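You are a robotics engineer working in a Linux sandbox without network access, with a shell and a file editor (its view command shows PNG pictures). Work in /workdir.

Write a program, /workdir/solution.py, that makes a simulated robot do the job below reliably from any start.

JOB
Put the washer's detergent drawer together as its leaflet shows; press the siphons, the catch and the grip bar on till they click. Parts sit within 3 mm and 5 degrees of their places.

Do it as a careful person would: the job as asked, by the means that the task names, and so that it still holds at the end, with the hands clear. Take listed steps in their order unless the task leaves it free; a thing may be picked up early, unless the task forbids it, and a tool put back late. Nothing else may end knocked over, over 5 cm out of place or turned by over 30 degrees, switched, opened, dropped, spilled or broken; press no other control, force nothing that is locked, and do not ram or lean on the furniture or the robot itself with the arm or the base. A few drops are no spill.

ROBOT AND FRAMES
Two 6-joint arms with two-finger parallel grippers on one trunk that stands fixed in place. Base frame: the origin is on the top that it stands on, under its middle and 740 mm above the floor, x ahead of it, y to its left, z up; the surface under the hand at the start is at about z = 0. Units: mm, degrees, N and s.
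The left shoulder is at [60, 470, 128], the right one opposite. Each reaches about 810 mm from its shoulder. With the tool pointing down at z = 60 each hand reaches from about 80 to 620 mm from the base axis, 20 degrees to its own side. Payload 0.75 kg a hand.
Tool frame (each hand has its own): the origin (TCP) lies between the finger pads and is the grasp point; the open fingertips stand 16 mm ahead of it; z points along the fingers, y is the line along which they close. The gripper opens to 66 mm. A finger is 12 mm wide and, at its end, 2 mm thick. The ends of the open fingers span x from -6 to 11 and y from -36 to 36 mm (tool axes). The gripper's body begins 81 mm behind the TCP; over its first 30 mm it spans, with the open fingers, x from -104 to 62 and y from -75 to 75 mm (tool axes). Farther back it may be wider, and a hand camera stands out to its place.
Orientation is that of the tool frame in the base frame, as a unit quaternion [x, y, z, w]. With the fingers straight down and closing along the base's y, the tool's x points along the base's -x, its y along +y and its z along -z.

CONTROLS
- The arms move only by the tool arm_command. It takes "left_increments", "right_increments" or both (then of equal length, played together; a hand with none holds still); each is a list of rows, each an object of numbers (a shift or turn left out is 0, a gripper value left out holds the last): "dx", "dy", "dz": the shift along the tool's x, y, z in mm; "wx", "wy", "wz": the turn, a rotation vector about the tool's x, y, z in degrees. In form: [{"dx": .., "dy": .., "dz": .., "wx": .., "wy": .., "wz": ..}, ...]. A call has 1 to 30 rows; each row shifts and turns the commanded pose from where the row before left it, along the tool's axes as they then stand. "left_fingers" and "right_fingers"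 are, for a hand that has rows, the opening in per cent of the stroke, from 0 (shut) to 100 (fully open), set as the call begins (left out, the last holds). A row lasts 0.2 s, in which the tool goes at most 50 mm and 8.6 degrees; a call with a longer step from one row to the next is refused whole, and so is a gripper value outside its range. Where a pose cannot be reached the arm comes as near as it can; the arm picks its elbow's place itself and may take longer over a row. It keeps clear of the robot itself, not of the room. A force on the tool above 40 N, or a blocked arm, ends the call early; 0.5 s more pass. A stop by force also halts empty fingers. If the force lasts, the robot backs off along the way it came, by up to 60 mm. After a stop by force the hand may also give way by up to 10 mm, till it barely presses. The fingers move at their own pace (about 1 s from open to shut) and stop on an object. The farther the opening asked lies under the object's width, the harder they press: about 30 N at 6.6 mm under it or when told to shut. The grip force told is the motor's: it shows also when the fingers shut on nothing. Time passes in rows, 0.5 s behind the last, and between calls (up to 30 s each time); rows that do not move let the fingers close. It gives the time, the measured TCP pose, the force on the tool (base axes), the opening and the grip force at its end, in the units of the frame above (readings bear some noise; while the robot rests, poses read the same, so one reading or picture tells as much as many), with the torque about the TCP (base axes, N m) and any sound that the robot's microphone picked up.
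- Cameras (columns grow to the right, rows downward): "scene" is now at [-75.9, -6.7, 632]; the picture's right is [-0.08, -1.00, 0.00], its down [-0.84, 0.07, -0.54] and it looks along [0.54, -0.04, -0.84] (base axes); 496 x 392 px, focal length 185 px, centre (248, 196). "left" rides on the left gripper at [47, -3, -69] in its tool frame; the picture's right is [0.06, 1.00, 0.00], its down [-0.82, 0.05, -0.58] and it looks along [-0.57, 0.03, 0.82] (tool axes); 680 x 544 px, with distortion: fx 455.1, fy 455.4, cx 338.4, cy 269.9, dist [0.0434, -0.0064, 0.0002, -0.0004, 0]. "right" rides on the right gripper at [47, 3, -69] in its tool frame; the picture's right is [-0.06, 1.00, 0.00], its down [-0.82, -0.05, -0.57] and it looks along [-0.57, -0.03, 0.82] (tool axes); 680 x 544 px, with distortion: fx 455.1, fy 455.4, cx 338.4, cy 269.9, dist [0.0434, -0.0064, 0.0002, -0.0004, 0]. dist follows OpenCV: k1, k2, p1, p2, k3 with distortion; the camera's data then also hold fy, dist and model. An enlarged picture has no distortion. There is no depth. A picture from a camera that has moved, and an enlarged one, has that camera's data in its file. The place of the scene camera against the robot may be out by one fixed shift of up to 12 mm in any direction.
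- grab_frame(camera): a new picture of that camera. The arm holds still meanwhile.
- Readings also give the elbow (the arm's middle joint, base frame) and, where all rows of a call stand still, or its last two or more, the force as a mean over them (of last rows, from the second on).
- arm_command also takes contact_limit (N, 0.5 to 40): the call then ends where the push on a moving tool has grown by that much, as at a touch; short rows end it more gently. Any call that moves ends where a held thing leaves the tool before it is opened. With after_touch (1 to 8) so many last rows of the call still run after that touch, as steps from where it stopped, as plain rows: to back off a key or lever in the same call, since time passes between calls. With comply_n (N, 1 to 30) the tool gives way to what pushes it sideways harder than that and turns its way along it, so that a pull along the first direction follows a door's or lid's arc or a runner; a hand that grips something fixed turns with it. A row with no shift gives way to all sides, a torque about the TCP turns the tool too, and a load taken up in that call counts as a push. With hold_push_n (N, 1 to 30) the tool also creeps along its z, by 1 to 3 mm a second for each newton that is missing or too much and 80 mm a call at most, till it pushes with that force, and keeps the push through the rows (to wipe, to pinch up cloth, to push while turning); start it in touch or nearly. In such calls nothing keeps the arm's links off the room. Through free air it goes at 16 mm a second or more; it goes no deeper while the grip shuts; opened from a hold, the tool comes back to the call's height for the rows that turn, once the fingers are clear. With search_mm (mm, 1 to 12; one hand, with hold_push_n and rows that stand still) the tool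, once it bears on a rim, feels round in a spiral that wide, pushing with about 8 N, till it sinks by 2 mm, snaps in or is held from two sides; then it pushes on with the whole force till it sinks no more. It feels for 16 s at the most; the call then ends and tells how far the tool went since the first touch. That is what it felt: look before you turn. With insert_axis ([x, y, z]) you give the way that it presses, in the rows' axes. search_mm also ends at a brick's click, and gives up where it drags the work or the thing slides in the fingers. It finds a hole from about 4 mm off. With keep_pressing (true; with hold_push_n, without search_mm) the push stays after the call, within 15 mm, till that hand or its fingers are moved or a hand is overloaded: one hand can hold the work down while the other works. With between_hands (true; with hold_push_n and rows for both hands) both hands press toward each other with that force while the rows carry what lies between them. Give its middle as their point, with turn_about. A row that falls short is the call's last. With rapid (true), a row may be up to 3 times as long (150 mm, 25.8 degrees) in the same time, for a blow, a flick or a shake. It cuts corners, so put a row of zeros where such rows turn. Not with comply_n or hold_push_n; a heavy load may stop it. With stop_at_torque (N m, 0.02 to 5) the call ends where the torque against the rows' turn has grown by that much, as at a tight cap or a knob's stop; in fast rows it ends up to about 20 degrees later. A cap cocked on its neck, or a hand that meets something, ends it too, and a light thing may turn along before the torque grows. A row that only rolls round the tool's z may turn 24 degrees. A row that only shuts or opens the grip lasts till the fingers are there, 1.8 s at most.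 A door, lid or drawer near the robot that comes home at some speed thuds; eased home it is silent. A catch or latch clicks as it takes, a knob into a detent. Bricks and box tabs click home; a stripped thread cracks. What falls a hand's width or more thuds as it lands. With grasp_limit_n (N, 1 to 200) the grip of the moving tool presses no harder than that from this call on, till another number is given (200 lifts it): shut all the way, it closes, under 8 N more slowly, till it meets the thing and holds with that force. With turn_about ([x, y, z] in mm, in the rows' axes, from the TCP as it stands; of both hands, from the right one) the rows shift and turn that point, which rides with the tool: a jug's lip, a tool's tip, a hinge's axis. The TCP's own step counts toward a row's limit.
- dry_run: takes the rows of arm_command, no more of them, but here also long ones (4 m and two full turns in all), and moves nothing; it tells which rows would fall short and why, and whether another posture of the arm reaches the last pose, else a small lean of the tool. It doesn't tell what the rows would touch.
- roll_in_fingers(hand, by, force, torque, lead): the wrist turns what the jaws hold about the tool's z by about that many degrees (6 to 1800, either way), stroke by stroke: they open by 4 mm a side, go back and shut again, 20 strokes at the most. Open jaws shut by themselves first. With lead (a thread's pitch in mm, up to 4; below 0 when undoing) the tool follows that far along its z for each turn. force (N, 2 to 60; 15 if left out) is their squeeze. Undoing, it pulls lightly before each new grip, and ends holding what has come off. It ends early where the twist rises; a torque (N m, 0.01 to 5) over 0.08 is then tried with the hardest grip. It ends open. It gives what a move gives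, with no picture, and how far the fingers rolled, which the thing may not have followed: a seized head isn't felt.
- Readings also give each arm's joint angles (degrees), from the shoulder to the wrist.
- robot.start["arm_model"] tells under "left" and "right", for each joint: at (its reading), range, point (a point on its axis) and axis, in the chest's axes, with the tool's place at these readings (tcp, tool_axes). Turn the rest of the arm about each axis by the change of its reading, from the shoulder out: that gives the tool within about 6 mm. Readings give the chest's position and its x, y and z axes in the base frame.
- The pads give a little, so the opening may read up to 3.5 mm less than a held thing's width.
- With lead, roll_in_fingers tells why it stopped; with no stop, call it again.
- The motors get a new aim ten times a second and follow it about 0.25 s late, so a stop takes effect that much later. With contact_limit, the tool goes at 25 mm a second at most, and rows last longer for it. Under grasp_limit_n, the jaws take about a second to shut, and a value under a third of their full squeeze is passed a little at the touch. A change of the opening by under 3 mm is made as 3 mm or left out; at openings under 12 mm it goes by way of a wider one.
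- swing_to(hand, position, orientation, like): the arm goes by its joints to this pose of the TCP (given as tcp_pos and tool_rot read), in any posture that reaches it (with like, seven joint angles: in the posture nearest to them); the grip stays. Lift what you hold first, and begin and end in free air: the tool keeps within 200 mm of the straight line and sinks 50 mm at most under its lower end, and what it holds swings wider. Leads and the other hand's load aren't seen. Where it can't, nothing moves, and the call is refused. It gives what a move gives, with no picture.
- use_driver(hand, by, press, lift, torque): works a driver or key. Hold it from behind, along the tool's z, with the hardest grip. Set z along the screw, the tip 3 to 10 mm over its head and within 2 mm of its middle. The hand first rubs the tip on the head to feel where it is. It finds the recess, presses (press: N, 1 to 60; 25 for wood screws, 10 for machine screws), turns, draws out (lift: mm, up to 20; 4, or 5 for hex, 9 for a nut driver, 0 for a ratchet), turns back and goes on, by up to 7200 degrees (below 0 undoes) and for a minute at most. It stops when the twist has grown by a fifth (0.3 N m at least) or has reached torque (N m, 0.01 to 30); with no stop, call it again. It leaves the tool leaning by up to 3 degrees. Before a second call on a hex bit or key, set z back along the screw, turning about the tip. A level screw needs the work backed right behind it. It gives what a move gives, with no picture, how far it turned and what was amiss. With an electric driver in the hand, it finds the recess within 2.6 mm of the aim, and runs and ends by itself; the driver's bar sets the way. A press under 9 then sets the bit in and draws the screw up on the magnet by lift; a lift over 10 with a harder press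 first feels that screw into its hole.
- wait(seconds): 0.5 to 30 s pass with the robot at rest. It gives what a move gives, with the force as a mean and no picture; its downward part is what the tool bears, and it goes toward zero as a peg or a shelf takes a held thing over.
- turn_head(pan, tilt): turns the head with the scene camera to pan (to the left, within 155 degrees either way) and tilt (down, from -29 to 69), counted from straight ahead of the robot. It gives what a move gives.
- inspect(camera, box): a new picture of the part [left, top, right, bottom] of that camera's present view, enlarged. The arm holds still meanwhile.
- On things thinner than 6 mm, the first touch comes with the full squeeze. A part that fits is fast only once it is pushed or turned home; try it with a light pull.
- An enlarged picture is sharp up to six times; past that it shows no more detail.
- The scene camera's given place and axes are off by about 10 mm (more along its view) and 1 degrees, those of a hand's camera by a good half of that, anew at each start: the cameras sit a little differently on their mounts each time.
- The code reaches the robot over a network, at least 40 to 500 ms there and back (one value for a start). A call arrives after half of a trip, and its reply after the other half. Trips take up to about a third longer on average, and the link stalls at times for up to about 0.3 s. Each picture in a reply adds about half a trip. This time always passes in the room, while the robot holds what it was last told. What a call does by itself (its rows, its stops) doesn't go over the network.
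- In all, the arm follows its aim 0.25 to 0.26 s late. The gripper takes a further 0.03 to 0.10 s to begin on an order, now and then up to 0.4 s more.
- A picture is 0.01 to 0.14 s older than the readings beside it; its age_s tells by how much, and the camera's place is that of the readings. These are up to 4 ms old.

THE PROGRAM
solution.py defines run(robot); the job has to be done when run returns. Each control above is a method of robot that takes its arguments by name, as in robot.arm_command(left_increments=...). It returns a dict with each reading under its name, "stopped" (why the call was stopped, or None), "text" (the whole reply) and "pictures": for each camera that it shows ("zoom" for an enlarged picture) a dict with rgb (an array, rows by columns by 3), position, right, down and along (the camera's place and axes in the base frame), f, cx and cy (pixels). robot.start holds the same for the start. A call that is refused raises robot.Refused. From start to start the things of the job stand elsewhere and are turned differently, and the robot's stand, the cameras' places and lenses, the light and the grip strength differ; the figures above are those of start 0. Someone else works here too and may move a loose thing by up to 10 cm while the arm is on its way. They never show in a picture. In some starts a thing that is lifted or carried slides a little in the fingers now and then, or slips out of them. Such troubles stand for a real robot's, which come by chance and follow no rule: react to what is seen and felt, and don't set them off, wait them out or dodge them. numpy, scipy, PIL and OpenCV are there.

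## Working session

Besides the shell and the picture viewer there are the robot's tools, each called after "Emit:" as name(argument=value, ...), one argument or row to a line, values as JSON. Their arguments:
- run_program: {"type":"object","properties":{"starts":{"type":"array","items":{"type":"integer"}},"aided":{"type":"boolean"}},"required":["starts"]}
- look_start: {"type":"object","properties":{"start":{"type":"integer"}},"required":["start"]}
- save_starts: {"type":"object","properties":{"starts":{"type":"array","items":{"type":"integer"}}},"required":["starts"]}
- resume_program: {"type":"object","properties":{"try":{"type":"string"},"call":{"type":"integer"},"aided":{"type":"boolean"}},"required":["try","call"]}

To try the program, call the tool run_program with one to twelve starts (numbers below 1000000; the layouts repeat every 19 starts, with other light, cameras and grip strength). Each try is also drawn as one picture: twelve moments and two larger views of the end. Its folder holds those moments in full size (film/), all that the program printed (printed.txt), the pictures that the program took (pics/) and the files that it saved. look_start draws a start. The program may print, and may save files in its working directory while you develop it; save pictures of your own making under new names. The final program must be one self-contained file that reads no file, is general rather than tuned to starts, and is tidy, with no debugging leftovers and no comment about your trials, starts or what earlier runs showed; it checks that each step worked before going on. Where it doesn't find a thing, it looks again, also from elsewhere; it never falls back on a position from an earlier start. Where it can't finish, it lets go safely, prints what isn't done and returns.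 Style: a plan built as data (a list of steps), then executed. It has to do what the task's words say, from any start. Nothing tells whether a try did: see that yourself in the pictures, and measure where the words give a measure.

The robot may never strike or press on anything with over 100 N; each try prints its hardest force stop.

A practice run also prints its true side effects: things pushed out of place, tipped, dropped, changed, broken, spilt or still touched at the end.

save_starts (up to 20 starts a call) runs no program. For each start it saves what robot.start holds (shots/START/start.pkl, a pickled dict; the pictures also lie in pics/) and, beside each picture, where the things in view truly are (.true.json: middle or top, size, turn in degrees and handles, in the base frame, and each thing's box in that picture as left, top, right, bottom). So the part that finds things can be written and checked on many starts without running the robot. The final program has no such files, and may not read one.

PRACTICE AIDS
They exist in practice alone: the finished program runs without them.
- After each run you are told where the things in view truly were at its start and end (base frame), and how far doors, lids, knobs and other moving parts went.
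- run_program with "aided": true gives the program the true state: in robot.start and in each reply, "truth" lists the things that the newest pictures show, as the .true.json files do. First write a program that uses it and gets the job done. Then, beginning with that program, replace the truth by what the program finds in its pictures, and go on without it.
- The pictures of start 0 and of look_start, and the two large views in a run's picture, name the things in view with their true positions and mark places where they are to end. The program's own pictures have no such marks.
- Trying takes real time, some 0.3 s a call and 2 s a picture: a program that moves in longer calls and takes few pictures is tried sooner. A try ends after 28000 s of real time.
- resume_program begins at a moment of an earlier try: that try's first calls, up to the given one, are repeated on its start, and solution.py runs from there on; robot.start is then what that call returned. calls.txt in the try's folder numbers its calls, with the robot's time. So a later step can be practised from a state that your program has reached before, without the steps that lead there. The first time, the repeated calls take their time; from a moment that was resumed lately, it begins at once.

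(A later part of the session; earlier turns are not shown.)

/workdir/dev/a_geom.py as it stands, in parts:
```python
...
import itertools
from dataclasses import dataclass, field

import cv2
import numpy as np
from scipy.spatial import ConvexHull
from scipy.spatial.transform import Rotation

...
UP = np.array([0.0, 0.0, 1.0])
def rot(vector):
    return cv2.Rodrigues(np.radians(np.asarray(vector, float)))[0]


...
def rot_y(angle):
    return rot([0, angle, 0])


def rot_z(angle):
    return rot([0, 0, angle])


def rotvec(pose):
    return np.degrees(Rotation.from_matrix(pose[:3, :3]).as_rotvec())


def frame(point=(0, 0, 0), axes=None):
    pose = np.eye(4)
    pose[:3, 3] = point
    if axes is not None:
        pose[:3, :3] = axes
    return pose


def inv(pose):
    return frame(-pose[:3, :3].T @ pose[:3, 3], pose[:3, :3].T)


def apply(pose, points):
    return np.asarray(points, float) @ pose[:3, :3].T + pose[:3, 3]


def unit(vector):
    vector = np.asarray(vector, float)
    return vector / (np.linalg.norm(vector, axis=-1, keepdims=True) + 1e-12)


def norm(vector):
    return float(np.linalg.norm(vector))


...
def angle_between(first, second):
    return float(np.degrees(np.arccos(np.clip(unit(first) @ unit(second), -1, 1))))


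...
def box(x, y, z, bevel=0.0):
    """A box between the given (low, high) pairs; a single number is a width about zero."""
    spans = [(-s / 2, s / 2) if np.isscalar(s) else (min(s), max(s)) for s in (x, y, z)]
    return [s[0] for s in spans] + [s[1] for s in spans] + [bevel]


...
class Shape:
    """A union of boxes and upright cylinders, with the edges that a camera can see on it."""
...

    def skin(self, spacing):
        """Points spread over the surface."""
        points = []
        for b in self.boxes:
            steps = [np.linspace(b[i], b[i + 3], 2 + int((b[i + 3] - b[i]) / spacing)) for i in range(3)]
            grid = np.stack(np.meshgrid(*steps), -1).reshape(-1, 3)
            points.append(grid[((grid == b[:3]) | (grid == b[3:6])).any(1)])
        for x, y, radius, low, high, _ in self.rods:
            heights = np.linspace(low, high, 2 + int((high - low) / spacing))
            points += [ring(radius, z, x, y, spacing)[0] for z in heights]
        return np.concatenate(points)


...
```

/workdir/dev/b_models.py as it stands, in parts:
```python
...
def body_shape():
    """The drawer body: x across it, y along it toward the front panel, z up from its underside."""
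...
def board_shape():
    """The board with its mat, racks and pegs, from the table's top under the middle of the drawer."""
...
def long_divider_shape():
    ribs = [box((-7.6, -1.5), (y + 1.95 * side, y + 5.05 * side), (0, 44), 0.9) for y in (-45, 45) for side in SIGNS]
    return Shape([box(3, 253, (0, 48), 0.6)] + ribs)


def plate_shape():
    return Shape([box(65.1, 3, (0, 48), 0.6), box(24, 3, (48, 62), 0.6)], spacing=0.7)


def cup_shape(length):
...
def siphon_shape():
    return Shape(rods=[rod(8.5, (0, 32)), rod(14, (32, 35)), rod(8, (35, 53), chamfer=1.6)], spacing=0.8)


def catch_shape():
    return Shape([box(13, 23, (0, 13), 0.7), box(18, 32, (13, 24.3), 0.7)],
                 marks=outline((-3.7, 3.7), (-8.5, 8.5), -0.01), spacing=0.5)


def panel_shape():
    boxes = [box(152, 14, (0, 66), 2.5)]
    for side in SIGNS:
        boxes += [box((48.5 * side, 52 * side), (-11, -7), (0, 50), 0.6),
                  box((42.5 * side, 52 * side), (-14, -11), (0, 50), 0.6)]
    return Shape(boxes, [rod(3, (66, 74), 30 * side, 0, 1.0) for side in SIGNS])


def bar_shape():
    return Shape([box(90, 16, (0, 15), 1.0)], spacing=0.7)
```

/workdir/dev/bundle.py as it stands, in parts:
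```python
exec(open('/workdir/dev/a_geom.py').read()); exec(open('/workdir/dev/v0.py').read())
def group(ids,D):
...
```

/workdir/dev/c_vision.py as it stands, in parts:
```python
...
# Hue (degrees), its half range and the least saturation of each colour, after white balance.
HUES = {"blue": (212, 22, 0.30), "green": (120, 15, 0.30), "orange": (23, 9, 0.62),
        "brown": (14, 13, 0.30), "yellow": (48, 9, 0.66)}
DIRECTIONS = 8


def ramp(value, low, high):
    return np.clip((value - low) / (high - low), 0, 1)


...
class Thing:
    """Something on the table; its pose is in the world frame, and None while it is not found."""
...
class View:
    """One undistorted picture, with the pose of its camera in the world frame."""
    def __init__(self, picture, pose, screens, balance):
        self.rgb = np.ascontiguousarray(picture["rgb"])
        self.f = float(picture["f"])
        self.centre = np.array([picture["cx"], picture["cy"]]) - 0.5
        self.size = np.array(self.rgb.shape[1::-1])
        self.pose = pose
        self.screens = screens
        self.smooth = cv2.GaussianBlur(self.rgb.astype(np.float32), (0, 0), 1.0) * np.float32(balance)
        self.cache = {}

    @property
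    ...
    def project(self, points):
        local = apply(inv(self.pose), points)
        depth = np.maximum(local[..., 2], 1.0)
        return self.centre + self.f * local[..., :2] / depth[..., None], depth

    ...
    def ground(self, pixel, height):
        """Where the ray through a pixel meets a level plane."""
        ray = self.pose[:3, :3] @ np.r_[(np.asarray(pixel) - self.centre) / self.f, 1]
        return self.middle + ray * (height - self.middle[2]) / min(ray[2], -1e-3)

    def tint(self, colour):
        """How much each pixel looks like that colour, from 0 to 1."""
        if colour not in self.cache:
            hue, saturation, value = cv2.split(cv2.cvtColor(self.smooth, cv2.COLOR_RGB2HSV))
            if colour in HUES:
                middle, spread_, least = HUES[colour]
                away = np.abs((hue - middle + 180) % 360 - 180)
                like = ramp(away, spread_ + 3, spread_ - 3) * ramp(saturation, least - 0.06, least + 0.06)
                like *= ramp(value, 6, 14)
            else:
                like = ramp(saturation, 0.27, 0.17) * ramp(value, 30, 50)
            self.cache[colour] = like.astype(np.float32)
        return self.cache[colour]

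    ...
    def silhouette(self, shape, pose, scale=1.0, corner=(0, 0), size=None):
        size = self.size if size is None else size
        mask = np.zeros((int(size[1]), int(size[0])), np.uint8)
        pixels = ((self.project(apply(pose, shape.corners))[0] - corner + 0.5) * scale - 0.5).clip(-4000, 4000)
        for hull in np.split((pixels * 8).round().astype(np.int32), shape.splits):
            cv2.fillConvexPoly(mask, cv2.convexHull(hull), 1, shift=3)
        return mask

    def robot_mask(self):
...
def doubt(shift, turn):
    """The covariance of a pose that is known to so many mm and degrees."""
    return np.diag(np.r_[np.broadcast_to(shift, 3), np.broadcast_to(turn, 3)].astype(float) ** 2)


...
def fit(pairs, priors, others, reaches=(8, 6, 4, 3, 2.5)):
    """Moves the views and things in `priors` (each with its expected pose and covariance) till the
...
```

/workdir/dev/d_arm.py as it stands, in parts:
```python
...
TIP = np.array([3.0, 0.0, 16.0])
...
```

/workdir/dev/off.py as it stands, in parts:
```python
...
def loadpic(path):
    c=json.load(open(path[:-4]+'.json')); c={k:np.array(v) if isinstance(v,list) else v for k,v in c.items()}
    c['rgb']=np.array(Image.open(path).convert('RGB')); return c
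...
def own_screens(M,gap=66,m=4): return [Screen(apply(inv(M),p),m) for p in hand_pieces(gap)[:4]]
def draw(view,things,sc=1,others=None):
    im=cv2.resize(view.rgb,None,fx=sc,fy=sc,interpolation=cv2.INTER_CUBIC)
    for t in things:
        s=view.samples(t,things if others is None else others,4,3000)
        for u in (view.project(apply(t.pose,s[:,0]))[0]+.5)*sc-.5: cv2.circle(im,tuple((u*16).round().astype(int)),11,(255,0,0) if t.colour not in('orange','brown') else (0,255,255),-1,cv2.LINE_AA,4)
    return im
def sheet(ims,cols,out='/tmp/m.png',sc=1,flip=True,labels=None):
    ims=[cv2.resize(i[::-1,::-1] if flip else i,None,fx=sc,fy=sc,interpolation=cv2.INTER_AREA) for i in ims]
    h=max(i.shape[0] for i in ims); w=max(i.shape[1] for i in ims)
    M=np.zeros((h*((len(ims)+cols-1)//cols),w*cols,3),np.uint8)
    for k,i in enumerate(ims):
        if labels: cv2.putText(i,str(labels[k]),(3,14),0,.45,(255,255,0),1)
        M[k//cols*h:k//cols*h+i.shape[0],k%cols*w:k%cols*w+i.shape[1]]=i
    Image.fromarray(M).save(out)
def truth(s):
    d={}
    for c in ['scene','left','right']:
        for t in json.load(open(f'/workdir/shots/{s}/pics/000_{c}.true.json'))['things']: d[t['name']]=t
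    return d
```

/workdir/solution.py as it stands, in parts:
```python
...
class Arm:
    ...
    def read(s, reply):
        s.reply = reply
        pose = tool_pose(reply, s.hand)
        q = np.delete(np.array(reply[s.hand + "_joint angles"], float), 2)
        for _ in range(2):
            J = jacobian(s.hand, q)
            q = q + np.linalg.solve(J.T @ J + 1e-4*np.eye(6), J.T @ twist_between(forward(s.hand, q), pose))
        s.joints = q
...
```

```bash
cd /workdir; python3 - <<'E'
p='dev/a_geom.py'; t=open(p).read()
t=t.replace("from dataclasses import dataclass, field\n","from dataclasses import dataclass, field\nfrom functools import cache, cached_property\n")
t=t.replace("from scipy.spatial import ConvexHull\n","from scipy.spatial import ConvexHull, cKDTree\n")
t=t.replace('''    def skin(self, spacing):
''','''    @cache
    def skin(self, spacing):
''')
open(p,'w').write(t)
p='dev/c_vision.py'; t=open(p).read()
t=t.replace('''        self.smooth = cv2.GaussianBlur(self.rgb.astype(np.float32), (0, 0), 1.0) * np.float32(balance)
        self.cache = {}
''','''        self.balance = np.float32(balance)
        self.cache = {}

    @cached_property
    def smooth(self):
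        return cv2.GaussianBlur(self.rgb.astype(np.float32), (0, 0), 1.0) * self.balance
''')
open(p,'w').write(t)
E
cat > dev/f_parts.py <<'E'
# ---------------------------------------------------------------- the parts and how to find them

X, Y = np.eye(3)[:2]


@dataclass(eq=False)
class Part(Thing):
    """A part to be fitted. `ups` are the directions in it that can point up while it rests, `turns` the
    turns about its z that leave it alike, and `grasps` pairs of a tool pose in it and the width held."""
    ups: list = field(default_factory=list)
    turns: tuple = (0, 180)
    grasps: list = field(default_factory=list)
    sightings: list = field(default_factory=list)
    on_body: np.ndarray = None


def pinches(point, closing, width, leans, aheads=(6,), penalty=0.0):
    """Grasps round a point that lies `ahead` of the TCP, the fingers leaning about the closing axis."""
    grasps = []
    for lean, flip, ahead in itertools.product(leans, SIGNS, aheads):
        along = rot(closing * lean) @ -UP
        axes = np.stack([np.cross(closing * flip, along), closing * flip, along], 1)
        grasps.append((frame(point - axes @ [TIP[0], 0, ahead], axes), width, penalty + 0.1 * (ahead - aheads[0])))
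    return grasps


def leaning(angle):
    return rot_y(angle) @ UP


def make_parts():
    gentle, steep = range(-40, 41, 10), range(-60, 61, 10)
    parts = [Part("long divider", long_divider_shape(), "white", ups=[UP, X, -X], turns=(0,),
                  grasps=pinches([0, 0, 38], X, 3, gentle))]
    for name, colour in (("liquid flap", "yellow"), ("short divider", "white")):
        parts.append(Part(name, plate_shape(), colour, ups=[UP, Y],
                          grasps=pinches([0, 0, 52], Y, 3, steep) + pinches([0, 0, 56], X, 24, steep, (10,), 4)))
    for use, colour, length in (("softener", "blue", 80), ("bleach", "green", 60)):
        parts.append(Part(use + " cup", cup_shape(length), colour, ups=[UP, X, -UP],
                          grasps=pinches([0, length / 2 - 1.5, 51], Y, 3, steep)))
        parts.append(Part(use + " siphon", siphon_shape(), colour, ups=[leaning(80), leaning(110), UP, -UP],
                          turns=tuple(range(0, 360, 15)),
                          grasps=pinches([0, 0, 45], Y, 16, range(0, 101, 10), (7, 10))
                          + pinches([0, 0, 22], Y, 17, range(70, 181, 22), (9,), 1)))
    parts.append(Part("release catch", catch_shape(), "orange", ups=[X, Y, UP, -UP],
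                      grasps=pinches([0, 0, 18.6], Y, 32, range(0, 101, 10), (8, 11))
                      + pinches([0, 0, 18.6], X, 18, range(0, 101, 10), (8, 11), 0.5)
                      + pinches([0, 0, 15], Y, 32, range(120, 181, 15), (9,), 1)))
    pegs = [grasp for side in SIGNS for grasp in pinches([30 * side, 0, 70.5], X, 6, range(-70, 71, 20), (12,), 3)]
    parts.append(Part("front panel", panel_shape(), "white", ups=[UP, -Y, unit(Y - 0.19 * UP)], turns=(0,),
                      grasps=pinches([0, 0, 60], Y, 14, gentle, (7,)) + pegs))
    parts.append(Part("grip bar", bar_shape(), "brown", ups=[UP],
                      grasps=pinches([0, 0, 9.5], Y, 16, gentle, (10,))))
    return {part.name: part for part in parts}


def ground_height(points):
    x, y = points[..., 0], points[..., 1]
    on_board = (x > BOARD_X[0]) & (x < BOARD_X[1]) & (y > BOARD_Y[0]) & (y < BOARD_Y[1])
    on_mat = (np.abs(x) < 85) & (y > -150) & (y < 175)
    return np.where(on_mat, MAT_TOP, np.where(on_board, BOARD_TOP, 0.0))


def resting(shape, up, yaw, spot):
    """The pose of a shape that rests with that direction up and its middle over a spot."""
    tip = unit(np.cross(up, UP)) if abs(up[2]) < 0.99 else X
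    axes = rot_z(yaw) @ rot(tip * angle_between(up, UP))
    point = np.r_[spot[:2], 0] - axes @ shape.middle
    point[2] = ground_height(np.asarray(spot)) - (shape.corners @ axes[2]).min()
    return frame(point, axes)


def colour_masks(view, part, known):
    """Where the picture shows the part's colour, and where it can't tell whether the part is there."""
    blind = view.robot_mask().copy()
    for thing in known:
        if thing is not part and thing.colour in (part.colour, "any"):
            blind |= cv2.dilate(view.silhouette(thing.shape, thing.pose), np.ones((7, 7)))
    mask = (view.tint(part.colour) > 0.5).astype(np.uint8) & (1 - blind)
    return cv2.morphologyEx(mask, cv2.MORPH_OPEN, np.ones((3, 3))), blind


def overlap(view, part, mask, blind):
    """How well the part's silhouette agrees with the patch of its colour, from 0 to 1."""
    own = view.silhouette(part.shape, part.pose)
    whole = own.sum() + 1.0
    around = cv2.dilate(own, np.ones((2 + int(np.sqrt(whole) / 2),) * 2))
    return (own & mask).sum() / max(((own | around & mask) & (1 - blind)).sum(), 0.6 * whole)


def guesses(view, part, mask, blind, within):
    """Resting poses whose silhouettes match a patch of the part's colour, the best first."""
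    found = []
    _, _, stats, centres = cv2.connectedComponentsWithStats(mask)
    for (left, top, width, height, area), centre in zip(stats[1:], centres[1:]):
        spot = view.ground(centre, 25)
        size = view.f * part.shape.radius / norm(spot - view.middle)
        if area < 0.2 * size ** 2 or not within(spot):
            continue
        scale, half = 22 / size, 30
        corner = np.array([left, top]) - 1.6 * size
        cut = (int((width + 3.2 * size) * scale), int((height + 3.2 * size) * scale))
        shrink = np.c_[np.eye(2) * scale, (0.5 - corner) * scale - 0.5]
        seen, clear = (cv2.warpAffine(layer.astype(np.float32), shrink, cut) for layer in (mask, 1 - blind))
        for rank, up in enumerate(part.ups):
            for yaw in range(0, 180 if abs(up[2]) > 0.99 and len(part.turns) > 1 else 360, 12):
                level = apply(resting(part.shape, up, yaw, spot), part.shape.middle)[2]
                pose = resting(part.shape, up, yaw, view.ground(centre, level))
                own = view.silhouette(part.shape, pose, scale, centre - half / scale, (2 * half, 2 * half))
                band = cv2.dilate(own, np.ones((11, 11))) - own
                both, shown, beside = (cv2.matchTemplate(layer, template.astype(np.float32), cv2.TM_CCORR)
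                                       for layer, template in ((seen, own), (clear, own), (seen, band)))
                score = both / (np.maximum(shown, 0.7 * own.sum()) + beside + 1)
                cell = np.unravel_index(score.argmax(), score.shape)
                pixel = corner + (np.array(cell[::-1]) + half) / scale
                found.append((score[cell] - 0.02 * rank, resting(part.shape, up, yaw, view.ground(pixel, level))))
    return sorted(found, key=lambda guess: -guess[0])


def alike(part, first, second, shift, turn):
    """Whether two poses of a part differ by no more than that, its symmetry allowed for."""
    near = norm(apply(first, part.shape.middle) - apply(second, part.shape.middle)) <= shift
    return near and norm(rotvec(inv(first) @ nearest_twin(part, second, first))) <= turn


def nearest_twin(part, pose, like):
    """Of the poses in which the part looks the same as in this one, the one nearest to another."""
    if len(part.turns) > 2:
        spin = np.cross(like[:3, 2], pose[:3, 2])
        return frame(pose[:3, 3], rot(unit(spin) * angle_between(like[:3, 2], pose[:3, 2])) @ like[:3, :3])
    twins = [pose @ frame(axes=rot_z(turn)) for turn in part.turns]
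    return max(twins, key=lambda twin: np.trace(twin[:3, :3].T @ like[:3, :3]))


def judge(views, part, known, covariance, masks):
    """Fits a loose part to pictures, from where it is taken to be, and tells how well they bear it out."""
    pairs, priors = [(view, part) for view in views], {part: (part.pose, covariance)}
    reach = np.clip(5 * views[-1].f / norm(part.middle - views[-1].middle), 6, 20)
    result = fit(pairs, priors, known, (reach, 0.7 * reach, 0.5 * reach, 5, 4, 3, 2.5))
    cover = np.mean([overlap(view, part, *masks[view]) for view in views])
    return (result.score(part) + cover) / 2


def search(views, part, known, within=lambda spot: True):
    """Looks for a loose part in the last of these pictures and checks it against all. Returns the
    score and the pose."""
    masks = {view: colour_masks(view, part, known) for view in views}
    before, best, tried = part.pose, (0.0, None), []
    for likeness, pose in guesses(views[-1], part, *masks[views[-1]], within):
        if len(tried) == 6 or likeness < 0.45:
            break
        if not any(alike(part, pose, other, 8, 20) for other in tried):
            tried.append(pose)
            part.pose = pose
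            score = judge(views, part, known, doubt((8, 8, 3), (6, 6, 12)), masks)
            best = max(best, (score, part.pose), key=lambda entry: entry[0])
    part.pose = before
    return best


E
cat > /tmp/find.py <<'E'
import os; os.environ['OPENBLAS_NUM_THREADS']='1'
exec(open('/workdir/dev/off.py').read()); cv2.setNumThreads(1)
L=pickle.load(open('/workdir/dev/loc9.pkl','rb'))
ims=[];labs=[]
for s in eval(sys.argv[1]):
    T=truth(s); c=T['detergent drawer board']['centre']; W=frame([c[0]+10,c[1]-10,0])
    P=make_parts(); body=Thing('body',body_shape(),'white',frame([0,0,11])); board=Thing('board',board_shape(),None,np.eye(4))
    leaf=Thing('leaf',Shape([box((0,20),(-210,250),(0,310))]),'any',frame([162,0,0],rot_y(30)))
    for n,(x,y) in RACKS.items(): P[n].pose=frame([x,y,9],rot_z(0 if n[0:2]=='lo' else 90))
    for hand,idx,names in (('left',(5,6,7),('front panel','grip bar')),('right',(14,15,16,17),('softener cup','bleach cup','softener siphon','bleach siphon','release catch'))):
        r=L[s][0 if hand=='left' else 9]; v=View(loadpic(r[1]),inv(W)@r[3],[],np.ones(3)); m=v.silhouette(body.shape,body.pose)>0
        white=np.percentile(v.smooth[m],70,axis=0); bal=175/white
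        for i in idx:
            r=L[s][i]
            if r[4]<.68: continue
            v=View(loadpic(r[1]),inv(W)@r[3],own_screens(r[5],66,5),bal); o=[]
            for n in names: P[n].pose=None
            for n in names:
                known=[t for t in [body,board,leaf,*P.values()] if t.pose is not None]
                t0=time.time(); sc,pose=search([v],P[n],known); dt=time.time()-t0
                if pose is None: o.append('--'); continue
                P[n].pose=pose; mid=apply(W,P[n].middle); e=norm(mid-T[n]['centre']) if n in T else -1
                o.append('%.2f e%.0f t%.0f/%s'%(sc,e,angle_between(pose[:3,2],UP),T[n]['tilt'] if n in T else '?'))
                if sc<.6: P[n].pose=None
            print(s,i,' | '.join(x.ljust(17) for x in o))
            ims.append(draw(v,[P[n] for n in names if P[n].pose is not None])); labs.append(f'{s}/{i}')
pickle.dump((ims,labs),open('/tmp/ims%s.pkl'%sys.argv[2],'wb'))
E
time (python3 /tmp/find.py "[0,1,2,3,4]" a > /tmp/fa.txt & python3 /tmp/find.py "[5,7,9,10,15,18]" b > /tmp/fb.txt; wait); cat /tmp/fa.txt /tmp/fb.txt
```

```text
0 5 0.87 e1 t0/0      | 0.79 e5 t2/0     
0 6 0.78 e6 t5/0      | 0.81 e2 t3/0     
0 7 0.85 e2 t1/0      | 0.77 e1 t5/0     
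0 14 0.85 e1 t1/0      | 0.62 e10 t91/0    | 0.79 e2 t81/80    | 0.54 e2 t81/80    | --               
0 15 0.87 e2 t1/0      | 0.76 e3 t2/0      | 0.80 e2 t80/80    | 0.65 e2 t80/80    | --               
0 16 0.54 e273 t104/0  | 0.71 e3 t1/0      | 0.84 e1 t79/80    | 0.58 e3 t80/80    | --               
0 17 --                | 0.77 e7 t86/0     | 0.55 e88 t176/80  | --                | 0.84 e1 t82/90   
1 5 0.43 e445 t91/0   | 0.56 e7 t2/10    
1 6 0.87 e7 t0/0      | 0.55 e11 t4/10   
1 7 0.83 e5 t1/0      | 0.73 e8 t4/10    
1 14 0.90 e3 t12/12    | 0.52 e11 t96/0    | --                | 0.78 e4 t110/110  | 0.78 e2 t93/90   
1 15 --                | 0.65 e1 t0/0      | 0.88 e4 t81/80    | 0.79 e3 t110/110  | 0.47 e618 t90/90 
1 16 0.83 e16 t168/12  | 0.78 e2 t1/0      | 0.84 e1 t79/80    | 0.67 e9 t122/110  | --               
1 17 --                | --                | --                | 0.57 e181 t175/110 | 0.81 e0 t92/90   
2 5 0.66 e409 t2/0    | 0.69 e0 t4/0     
2 6 0.83 e1 t2/0      | 0.74 e2 t4/0     
2 7 0.59 e113 t7/0    | 0.68 e2 t4/0     
2 14 0.76 e1 t3/0      | 0.55 e10 t96/0    | 0.77 e3 t80/80    | 0.73 e3 t79/80    | --               
2 15 0.90 e16 t179/0   | 0.63 e2 t1/0      | 0.72 e2 t71/80    | 0.74 e4 t81/80    | --               
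2 16 0.48 e22 t91/0    | 0.77 e2 t1/0      | 0.84 e1 t79/80    | 0.71 e2 t80/80    | --               
2 17 --                | --                | --                | 0.52 e167 t108/80 | 0.77 e1 t90/90   
3 5 0.66 e380 t0/0    | 0.55 e1 t2/0     
3 6 0.82 e7 t2/0      | 0.76 e3 t1/0     
3 7 0.82 e7 t3/0      | 0.55 e1 t2/0     
3 14 0.88 e15 t176/0   | 0.70 e4 t1/0      | --                | 0.65 e2 t74/80    | --               
3 15 0.86 e2 t1/0      | 0.69 e3 t5/0      | 0.84 e5 t110/110  | 0.73 e3 t80/80    | --               
3 16 0.87 e1 t1/0      | 0.64 e2 t5/0      | 0.78 e1 t109/110  | 0.57 e2 t71/80    | --               
3 17 --                | --                | --                | 0.50 e96 t77/80   | 0.76 e2 t93/90   
4 5 0.55 e327 t3/0    | 0.65 e1 t3/0     
4 6 0.84 e5 t2/0      | 0.67 e5 t3/0     
4 7 0.61 e171 t8/0    | 0.79 e2 t5/0     
4 14 0.89 e1 t11/11    | 0.72 e2 t0/0      | 0.85 e1 t79/79    | 0.74 e1 t80/80    | --               
4 15 0.87 e2 t11/11    | 0.78 e3 t2/0      | 0.89 e3 t79/79    | 0.52 e10 t107/80  | --               
4 16 --                | 0.76 e2 t1/0      | 0.81 e2 t79/79    | 0.77 e1 t80/80    | --               
4 17 --                | 0.63 e9 t87/0     | --                | --                | 0.74 e2 t84/180  
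5 5 0.90 e2 t1/0      | 0.82 e4 t9/0     
5 6 0.87 e1 t1/0      | 0.79 e1 t2/0     
5 7 0.90 e1 t1/0      | 0.83 e2 t2/0     
5 14 0.82 e1 t1/0      | 0.66 e8 t13/16    | 0.82 e2 t80/80    | 0.65 e1 t81/80    | 0.83 e1 t93/90   
5 15 0.84 e2 t0/0      | --                | 0.82 e2 t80/80    | 0.51 e102 t83/80  | --               
5 16 0.85 e1 t1/0      | --                | 0.84 e2 t81/80    | 0.65 e0 t81/80    | --               
5 17 --                | --                | --                | 0.62 e0 t81/80    | 0.83 e1 t88/90   
7 5 0.80 e6 t1/0      | 0.82 e-1 t9/?    
7 6 0.87 e1 t0/0      | 0.76 e-1 t3/?    
7 7 0.44 e327 t114/0  | 0.71 e-1 t8/?    
7 14 0.57 e22 t88/0    | 0.68 e7 t4/0      | 0.85 e2 t108/110  | 0.80 e4 t81/80    | --               
7 15 0.83 e1 t1/0      | --                | 0.84 e3 t110/110  | 0.82 e3 t81/80    | --               
7 16 0.70 e1 t7/0      | 0.69 e10 t95/0    | 0.46 e459 t80/110 | 0.76 e1 t80/80    | --               
7 17 0.32 e28 t93/0    | 0.75 e1 t0/0      | 0.50 e206 t83/110 | --                | 0.79 e-1 t89/?   
9 5 0.87 e1 t1/0      | 0.81 e-1 t4/?    
9 6 0.86 e1 t1/0      | 0.74 e-1 t8/?    
9 7 0.90 e0 t1/0      | 0.81 e-1 t2/?    
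9 14 0.87 e1 t0/0      | 0.57 e8 t6/0      | 0.84 e0 t80/80    | 0.69 e2 t81/80    | 0.81 e2 t79/79   
9 15 0.82 e2 t1/0      | 0.64 e6 t4/0      | 0.83 e2 t80/80    | 0.69 e2 t80/80    | --               
9 16 0.54 e394 t90/0   | 0.78 e1 t1/0      | 0.75 e2 t80/80    | 0.69 e0 t80/80    | 0.44 e13 t84/79  
9 17 --                | --                | 0.74 e2 t93/80    | 0.55 e157 t117/80 | 0.83 e3 t90/79   
10 5 0.90 e7 t1/0      | 0.56 e2 t10/0    
10 6 0.85 e0 t1/0      | 0.76 e2 t7/0     
10 7 0.87 e1 t1/0      | 0.62 e1 t1/0     
10 14 0.89 e2 t9/10     | 0.73 e18 t179/0   | 0.80 e1 t80/80    | 0.71 e1 t100/99   | --               
10 15 0.93 e1 t9/10     | 0.81 e0 t1/0      | 0.77 e3 t80/80    | 0.74 e2 t103/99   | --               
10 16 0.52 e17 t95/10   | 0.41 e7 t14/0     | 0.83 e3 t81/80    | 0.72 e5 t89/99    | --               
10 17 --                | --                | 0.75 e2 t82/80    | --                | 0.77 e7 t87/90   
15 5 0.62 e394 t93/101 | 0.77 e3 t3/0     
15 6 0.90 e4 t101/101  | 0.75 e2 t4/0     
15 7 0.57 e373 t5/101  | 0.75 e1 t3/0     
15 14 0.72 e3 t2/0      | 0.68 e15 t93/0    | 0.81 e4 t80/80    | 0.77 e4 t110/110  | --               
15 15 0.84 e2 t1/0      | 0.75 e3 t2/0      | 0.81 e5 t82/80    | 0.62 e3 t110/110  | --               
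15 16 0.85 e1 t0/0      | 0.76 e1 t1/0      | 0.80 e1 t80/80    | 0.71 e6 t110/110  | --               
15 17 --                | 0.87 e1 t0/0      | --                | --                | 0.69 e1 t90/90   
18 5 0.92 e0 t90/90    | 0.59 e2 t10/0    
18 6 0.57 e9 t94/90    | 0.72 e1 t4/0     
18 7 0.90 e1 t90/90    | 0.68 e1 t2/0     
18 14 0.92 e1 t11/11    | --                | --                | 0.74 e3 t80/80    | --               
18 15 0.86 e25 t174/11  | 0.73 e4 t1/0      | 0.77 e3 t81/80    | 0.70 e2 t81/80    | --               
18 16 0.86 e4 t9/11     | --                | 0.83 e1 t80/80    | 0.78 e2 t80/80    | --               
18 17 --                | --                | --                | 0.80 e3 t80/80    | 0.63 e-1 t90/?   
real	0m49.733s
user	1m21.502s
sys	0m0.714s
```

```bash
cd /workdir; cat > /tmp/a.py <<'E'
exec(open('/workdir/dev/off.py').read())
L=pickle.load(open('/workdir/dev/loc9.pkl','rb')); ims=[]
body=Thing('body',body_shape(),'white',frame([0,0,11])); board=Thing('board',board_shape(),None,np.eye(4))
for s in L:
    T=truth(s); c=T['detergent drawer board']['centre']; W=frame([c[0]+10,c[1]-10,0])
    r=L[s][9]; v=View(loadpic(r[1]),inv(W)@r[3],[],np.ones(3)); m=v.silhouette(body.shape,body.pose)>0
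    white=np.percentile(v.smooth[m],70,axis=0); bal=175/white
    r=L[s][14]; v=View(loadpic(r[1]),inv(W)@r[3],own_screens(r[5],66,5),bal)
    hsv=cv2.cvtColor(v.smooth,cv2.COLOR_RGB2HSV)
    px=v.project(apply(inv(W),T['bleach cup']['centre']))[0].astype(int)
    patch=hsv[px[1]-25:px[1]+25,px[0]-25:px[0]+25].reshape(-1,3)
    tab=hsv[v.silhouette(Shape([box((-150,100),(-520,-480),(0,1))]),np.eye(4))*(1-v.robot_mask())>0]
    wood=hsv[v.silhouette(Shape([box((-170,-130),(-300,-170),(0,9))]),np.eye(4))*(1-v.robot_mask())>0]
    f=lambda a:' '.join(str(np.percentile(a[:,k]*[1,100,1][k],[10,50,90]).round().astype(int)) for k in range(3))
    print(s,white.round(),'cup',f(patch),'table',f(tab),'wood',f(wood))
    im=np.clip(v.smooth,0,255).astype(np.uint8); im[v.tint('green')>.5]=(255,0,255); ims.append(im)
sheet(ims,4,sc=.6)
E
python3 /tmp/a.py
```

```text
0 [163. 159. 153.] cup [128 129 131] [52 62 72] [ 42  58 104] table [153 154 155] [23 25 28] [140 143 146] wood [29 36 38] [29 32 50] [182 197 208]
1 [197. 183. 164.] cup [121 122 127] [45 55 67] [ 60  75 133] table [140 143 144] [19 21 23] [144 147 152] wood [40 41 43] [26 29 34] [188 195 200]
2 [171. 158. 133.] cup [117 119 124] [48 58 69] [ 52  71 118] table [140 142 144] [19 22 24] [146 149 152] wood [37 39 41] [30 33 37] [196 204 211]
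3 [193. 191. 185.] cup [128 130 132] [44 56 67] [ 54  76 134] table [150 151 152] [22 24 26] [160 161 163] wood [40 40 41] [22 25 30] [190 197 202]
4 [161. 150. 139.] cup [121 123 127] [49 56 68] [ 45  62 112] table [142 144 146] [21 23 25] [138 140 143] wood [34 36 38] [31 34 38] [192 201 209]
5 [136. 136. 134.] cup [129 132 134] [48 66 80] [ 44  68 129] table [155 156 157] [23 26 28] [129 132 134] wood [34 36 38] [29 32 35] [178 186 195]Traceback (most recent call last):
  File "/tmp/a.py", line 15, in <module>
    print(s,white.round(),'cup',f(patch),'table',f(tab),'wood',f(wood))
                                                               ~^^^^^^
  File "/tmp/a.py", line 14, in <lambda>
    f=lambda a:' '.join(str(np.percentile(a[:,k]*[1,100,1][k],[10,50,90]).round().astype(int)) for k in range(3))
               ~~~~~~~~^^^^^^^^^^^^^^^^^^^^^^^^^^^^^^^^^^^^^^^^^^^^^^^^^^^^^^^^^^^^^^^^^^^^^^^^^^^^^^^^^^^^^^^^^^
  File "/tmp/a.py", line 14, in <genexpr>
    f=lambda a:' '.join(str(np.percentile(a[:,k]*[1,100,1][k],[10,50,90]).round().astype(int)) for k in range(3))
                            ~~~~~~~~~~~~~^^^^^^^^^^^^^^^^^^^^^^^^^^^^^^^^
    return _quantile_unchecked(
        a, q, axis, out, overwrite_input, method, keepdims, weights)
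    return _ureduce(a,
                    func=_quantile_ureduce_func,
    ...<5 lines>...
                    overwrite_input=overwrite_input,
                    method=method)
    r = func(a, **kwargs)
    result = _quantile(arr,
                       quantiles=q,
    ...<2 lines>...
                       out=out,
                       weights=wgt)
    slices_having_nans = np.isnan(arr[-1, ...])
                                  ~~~^^^^^^^^^
IndexError: index -1 is out of bounds for axis 0 with size 0
```

View /tmp/m.png

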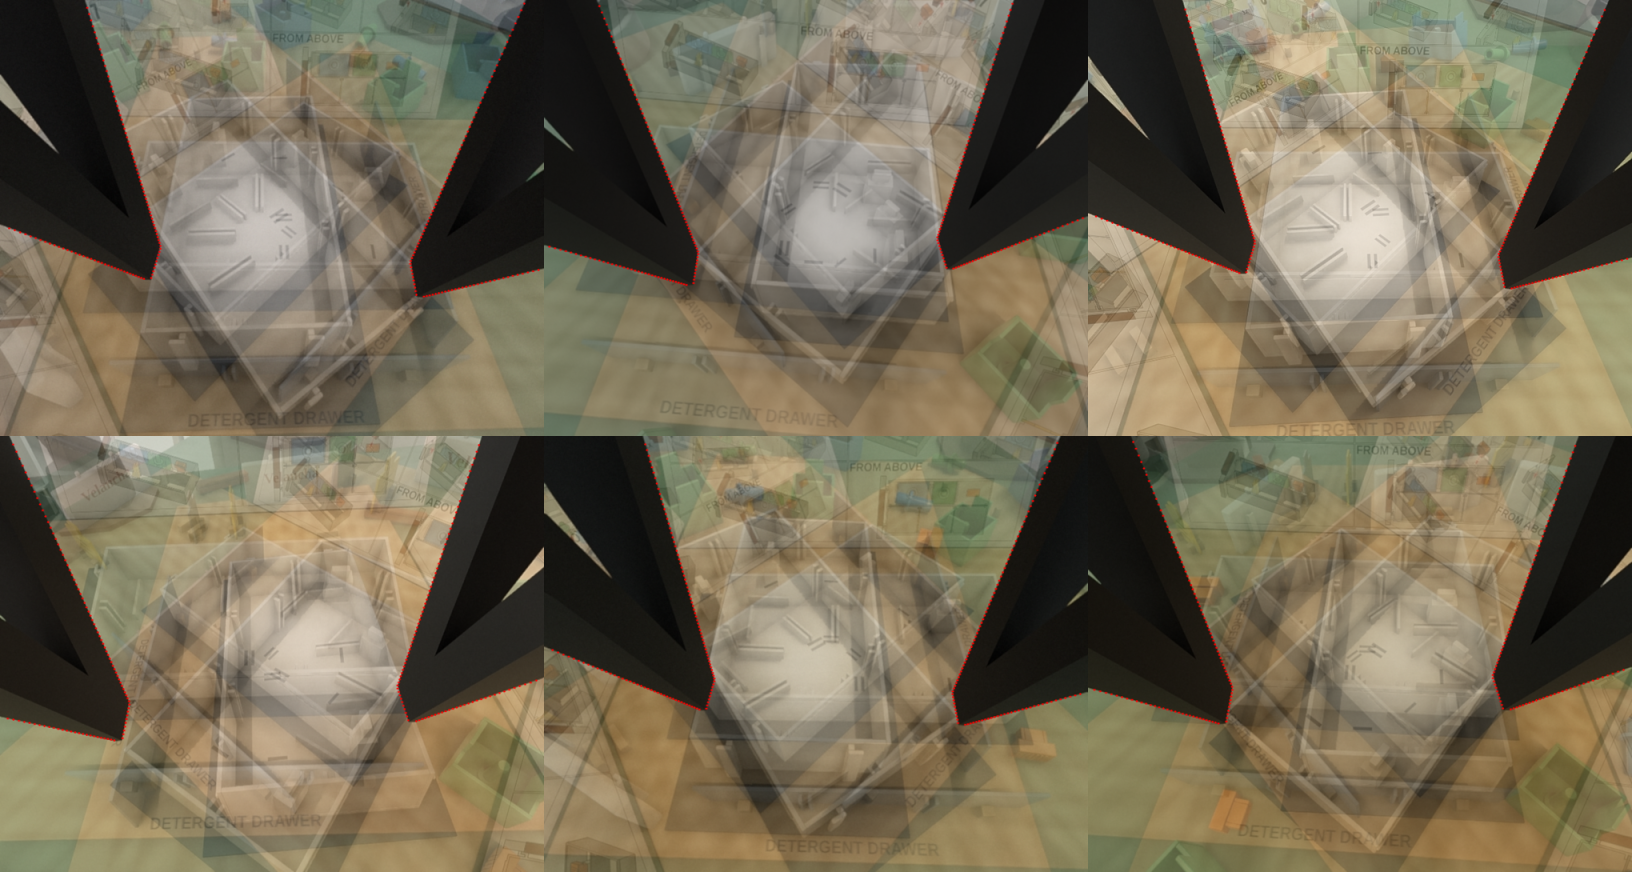

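```bash
cd /workdir; sed -i 's/"green": (120, 15, 0.30)/"green": (124, 17, 0.33)/' dev/c_vision.py; python3 - <<'E'
t=open('/tmp/find.py').read()
t=t.replace("                if sc<.6:","""                if sc>.68 and e<5:
                    m=(cv2.erode(v.silhouette(P[n].shape,pose),np.ones((4,4)))*(1-v.robot_mask()))>0; h=cv2.cvtColor(v.smooth,cv2.COLOR_RGB2HSV)[m]
                    COL.setdefault(n,[]).append(np.percentile(h*[1,100,1],[8,50,92],axis=0).T.ravel())
                if sc<.6:""").replace("ims=[];","COL={};ims=[];")
t+='''
for n,a in COL.items(): print(n.ljust(16),'min',np.min(a,0).round().astype(int),'max',np.max(a,0).round().astype(int))
'''
open('/tmp/find2.py','w').write(t)
E
(python3 /tmp/find2.py "[0,1,2,3,4]" a > /tmp/fa.txt & python3 /tmp/find2.py "[5,7,9,10,15,18]" b > /tmp/fb.txt; wait); tail -n 7 /tmp/fa.txt /tmp/fb.txt; grep -E '^[0-9]+ 1[456]' /tmp/fa.txt /tmp/fb.txt | cut -d: -f2 | awk -F'|' '{print substr($1,1,5),$2,$4}'; python3 -c "
exec(open('/workdir/dev/off.py').read())
a,l=pickle.load(open('/tmp/imsa.pkl','rb')); b,k=pickle.load(open('/tmp/imsb.pkl','rb')); a+=b;l+=k
w=['1/5','1/6','2/7','4/7','3/5','4/17','5/15','7/7','15/7','18/6','10/5','18/14']
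sheet([a[l.index(x)] for x in w],4,sc=.66,labels=w)"
```

```text
==> /tmp/fa.txt <==
front panel      min [ 22  39 235   1   3  13 106 147 200] max [210 216 238   4  10  13 134 176 204]
grip bar         min [20 22 24 42 48 51 36 80 94] max [ 24  25  27  59  66  79 100 116 122]
softener cup     min [208 212 214  32  57  73  71 124 172] max [213 214 220  53  66  82 107 165 207]
softener siphon  min [206 208 212  36  51  56  76 169 206] max [213 214 215  52  58  71 173 210 241]
bleach cup       min [ 91 119 128  35  49  67  29  72 124] max [113 129 132  45  58  75  59 103 159]
release catch    min [ 19  24  25  64  71  77  86 147 182] max [ 27  29  30  74  80  88 175 207 214]
bleach siphon    min [109 124 129  28  42  46  58 138 162] max [128 133 135  41  46  67 137 173 192]

==> /tmp/fb.txt <==
front panel      min [ 29  35  56   0   1   6  96 128 147] max [190 219 229   3  11  14 171 194 214]
grip bar         min [19 21 24 37 45 53 29 73 78] max [ 24  24  27  64  68  81  96 135 140]
softener cup     min [210 212 215  30  54  76  51  94 158] max [213 215 221  54  76  88 102 149 197]
bleach cup       min [ 99 122 131  32  43  63  28  72 139] max [126 131 135  49  60  78  73 105 178]
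softener siphon  min [176 209 213  25  48  53  73 169 206] max [212 214 215  56  60  73 170 231 273]
bleach siphon    min [107 127 130  27  43  47  57 138 162] max [128 134 139  41  48  61 135 185 212]
release catch    min [ 22  25  25  66  70  75  91 190 197] max [ 25  27  28  74  77  89 188 250 256]
0 14   0.61 e10 t91/0      0.67 e1 t78/80    
0 15   0.74 e3 t2/0        0.65 e2 t80/80    
0 16   0.70 e3 t1/0        0.64 e2 t82/80    
1 14   0.52 e12 t97/0      0.79 e5 t110/110  
1 15   0.62 e1 t1/0        0.76 e3 t110/110  
1 16   0.77 e1 t1/0        0.76 e3 t112/110  
2 14   0.56 e12 t93/0      0.71 e3 t79/80    
2 15   0.59 e2 t1/0        0.72 e4 t81/80    
2 16   0.76 e2 t1/0        0.68 e2 t80/80    
3 14   0.73 e1 t0/0        0.62 e2 t75/80    
3 15   0.65 e3 t5/0        0.74 e3 t80/80    
3 16   0.66 e2 t1/0        0.59 e2 t71/80    
4 14   0.68 e2 t0/0        0.73 e1 t81/80    
4 15   0.77 e3 t2/0        0.57 e12 t113/80  
4 16   0.75 e2 t1/0        0.77 e1 t80/80    
5 14   0.79 e1 t15/16      0.74 e1 t81/80    
5 15   0.73 e14 t6/16      0.58 e3 t81/80    
5 16   --                  0.71 e0 t81/80    
7 14   0.67 e7 t4/0        0.81 e4 t81/80    
7 15   --                  0.82 e3 t81/80    
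7 16   0.68 e10 t95/0      0.75 e1 t80/80    
9 14   0.61 e9 t93/0       0.75 e1 t81/80    
9 15   0.83 e2 t1/0        0.77 e2 t80/80    
9 16   0.83 e1 t1/0        0.71 e1 t80/80    
10 14  0.68 e6 t3/0        0.70 e1 t100/99   
10 15  0.83 e0 t1/0        0.72 e2 t103/99   
10 16  0.45 e11 t9/0       0.72 e6 t90/99    
15 14  0.69 e15 t93/0      0.78 e4 t110/110  
15 15  0.74 e4 t2/0        0.62 e3 t110/110  
15 16  0.71 e1 t1/0        0.76 e3 t109/110  
18 14  --                  0.71 e3 t80/80    
18 15  0.55 e12 t1/0       0.63 e3 t80/80    
18 16  --                  0.76 e2 t80/80    
```

View /tmp/m.png

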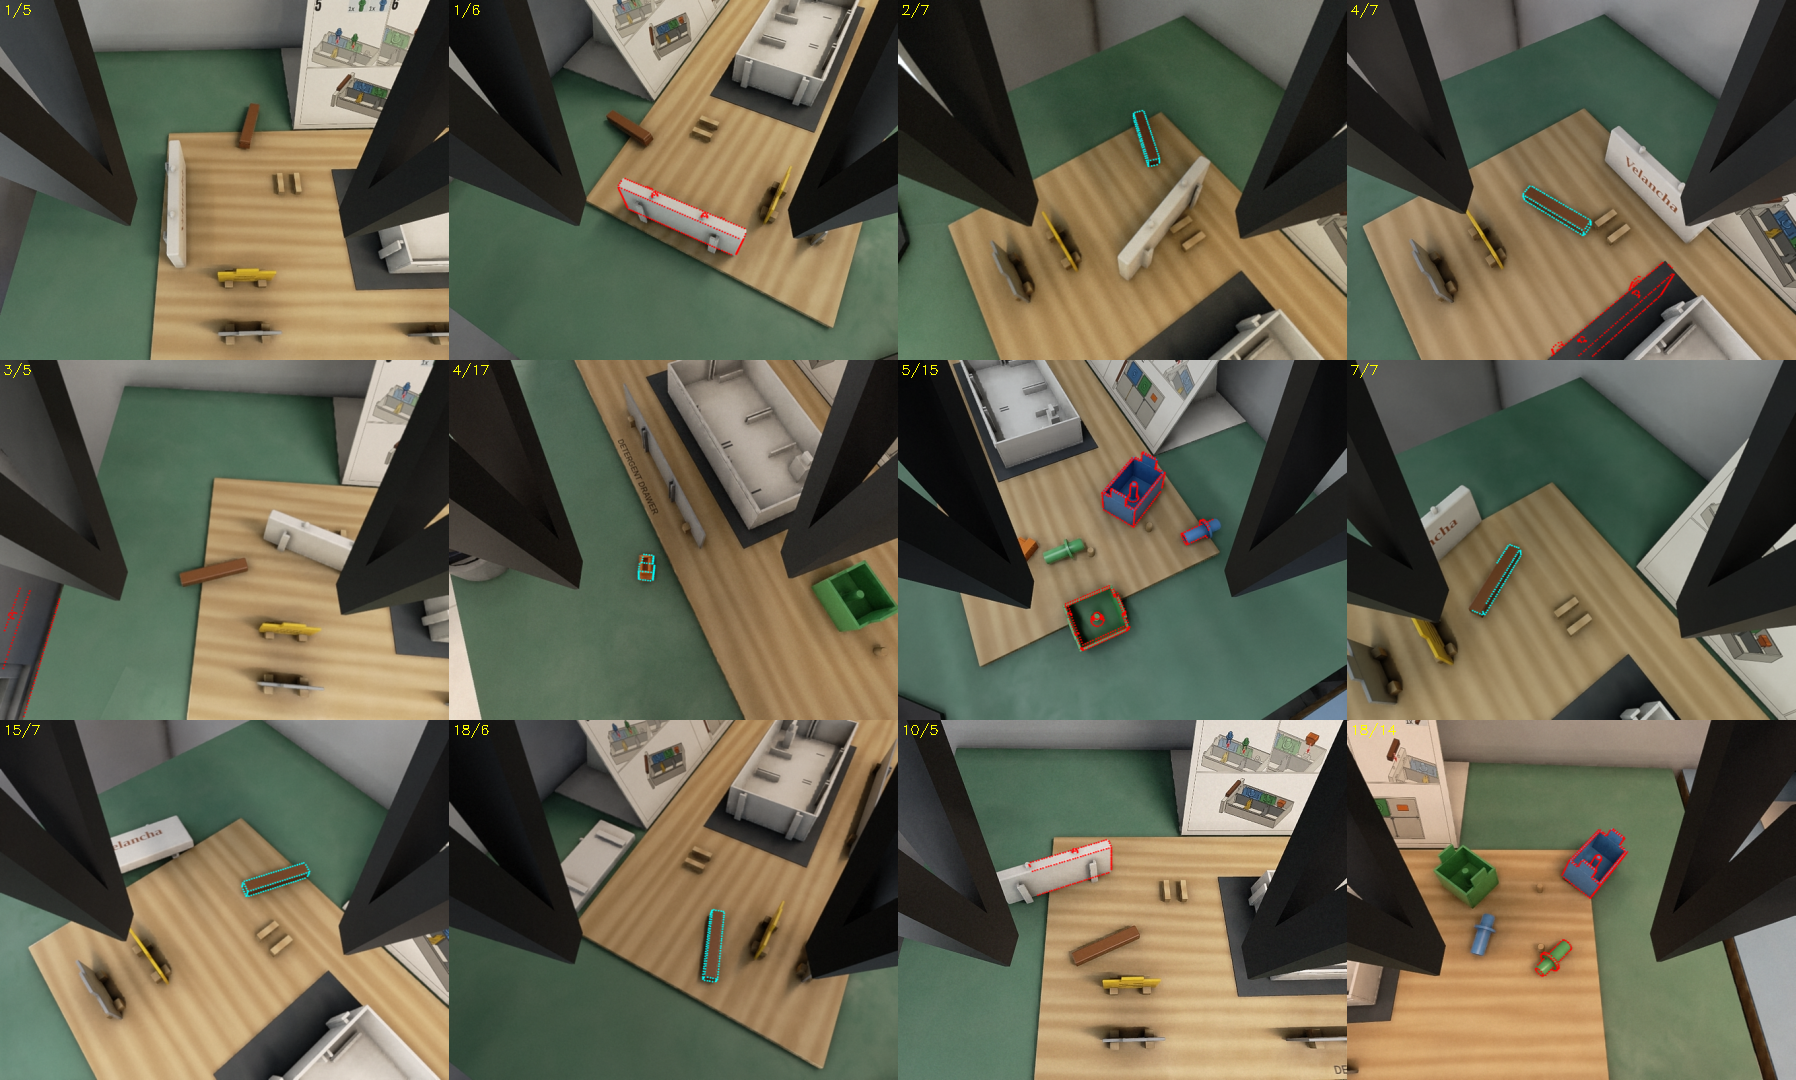

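```bash
cd /workdir; python3 - <<'E'
p='dev/c_vision.py'; t=open(p).read()
t=t.replace('"brown": (14, 13, 0.30)','"brown": (17, 12, 0.36)').replace('"orange": (23, 9, 0.62)','"orange": (23, 10, 0.62)')
t=t.replace("like = ramp(saturation, 0.27, 0.17) * ramp(value, 30, 50)","like = ramp(saturation, 0.19, 0.12) * ramp(value, *GREYS[colour])")
t=t.replace("DIRECTIONS = 8\n",'GREYS = {"white": (70, 90), "grey": (25, 45)}\nDIRECTIONS = 8\n')
open(p,'w').write(t)
p='dev/f_parts.py'; t=open(p).read()
t=t.replace('long_divider_shape(), "white"','long_divider_shape(), "grey"').replace('("short divider", "white")','("short divider", "grey")')
open(p,'w').write(t)
E
cat > /tmp/a.py <<'E'
exec(open('/workdir/dev/off.py').read())
L=pickle.load(open('/workdir/dev/loc9.pkl','rb')); ims=[]
body=Thing('body',body_shape(),'white',frame([0,0,11])); board=Thing('board',board_shape(),None,np.eye(4))
W_=eval(sys.argv[1])
for s,i in W_:
    T=truth(s); c=T['detergent drawer board']['centre']; W=frame([c[0]+10,c[1]-10,0])
    r=L[s][9*(i//9)]; v=View(loadpic(r[1]),inv(W)@r[3],[],np.ones(3)); m=v.silhouette(body.shape,body.pose)>0
    white=np.percentile(v.smooth[m],70,axis=0); bal=175/white
    r=L[s][i]; v=View(loadpic(r[1]),inv(W)@r[3],own_screens(r[5],66,5),bal)
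    im=np.clip(v.smooth,0,255).astype(np.uint8)
    for c,k in (('green',(255,0,255)),('white',(0,255,255)),('brown',(255,0,0)),('orange',(0,0,255)),('yellow',(0,0,0))): im[v.tint(c)>.5]=k
    ims.append(im)
sheet(ims,4,sc=.66,labels=W_)
E
python3 /tmp/a.py "[(0,14),(1,14),(2,15),(18,14),(7,15),(5,16),(10,16),(15,14),(1,5),(3,5),(18,6),(10,5)]"
```

```text
(no output)
```

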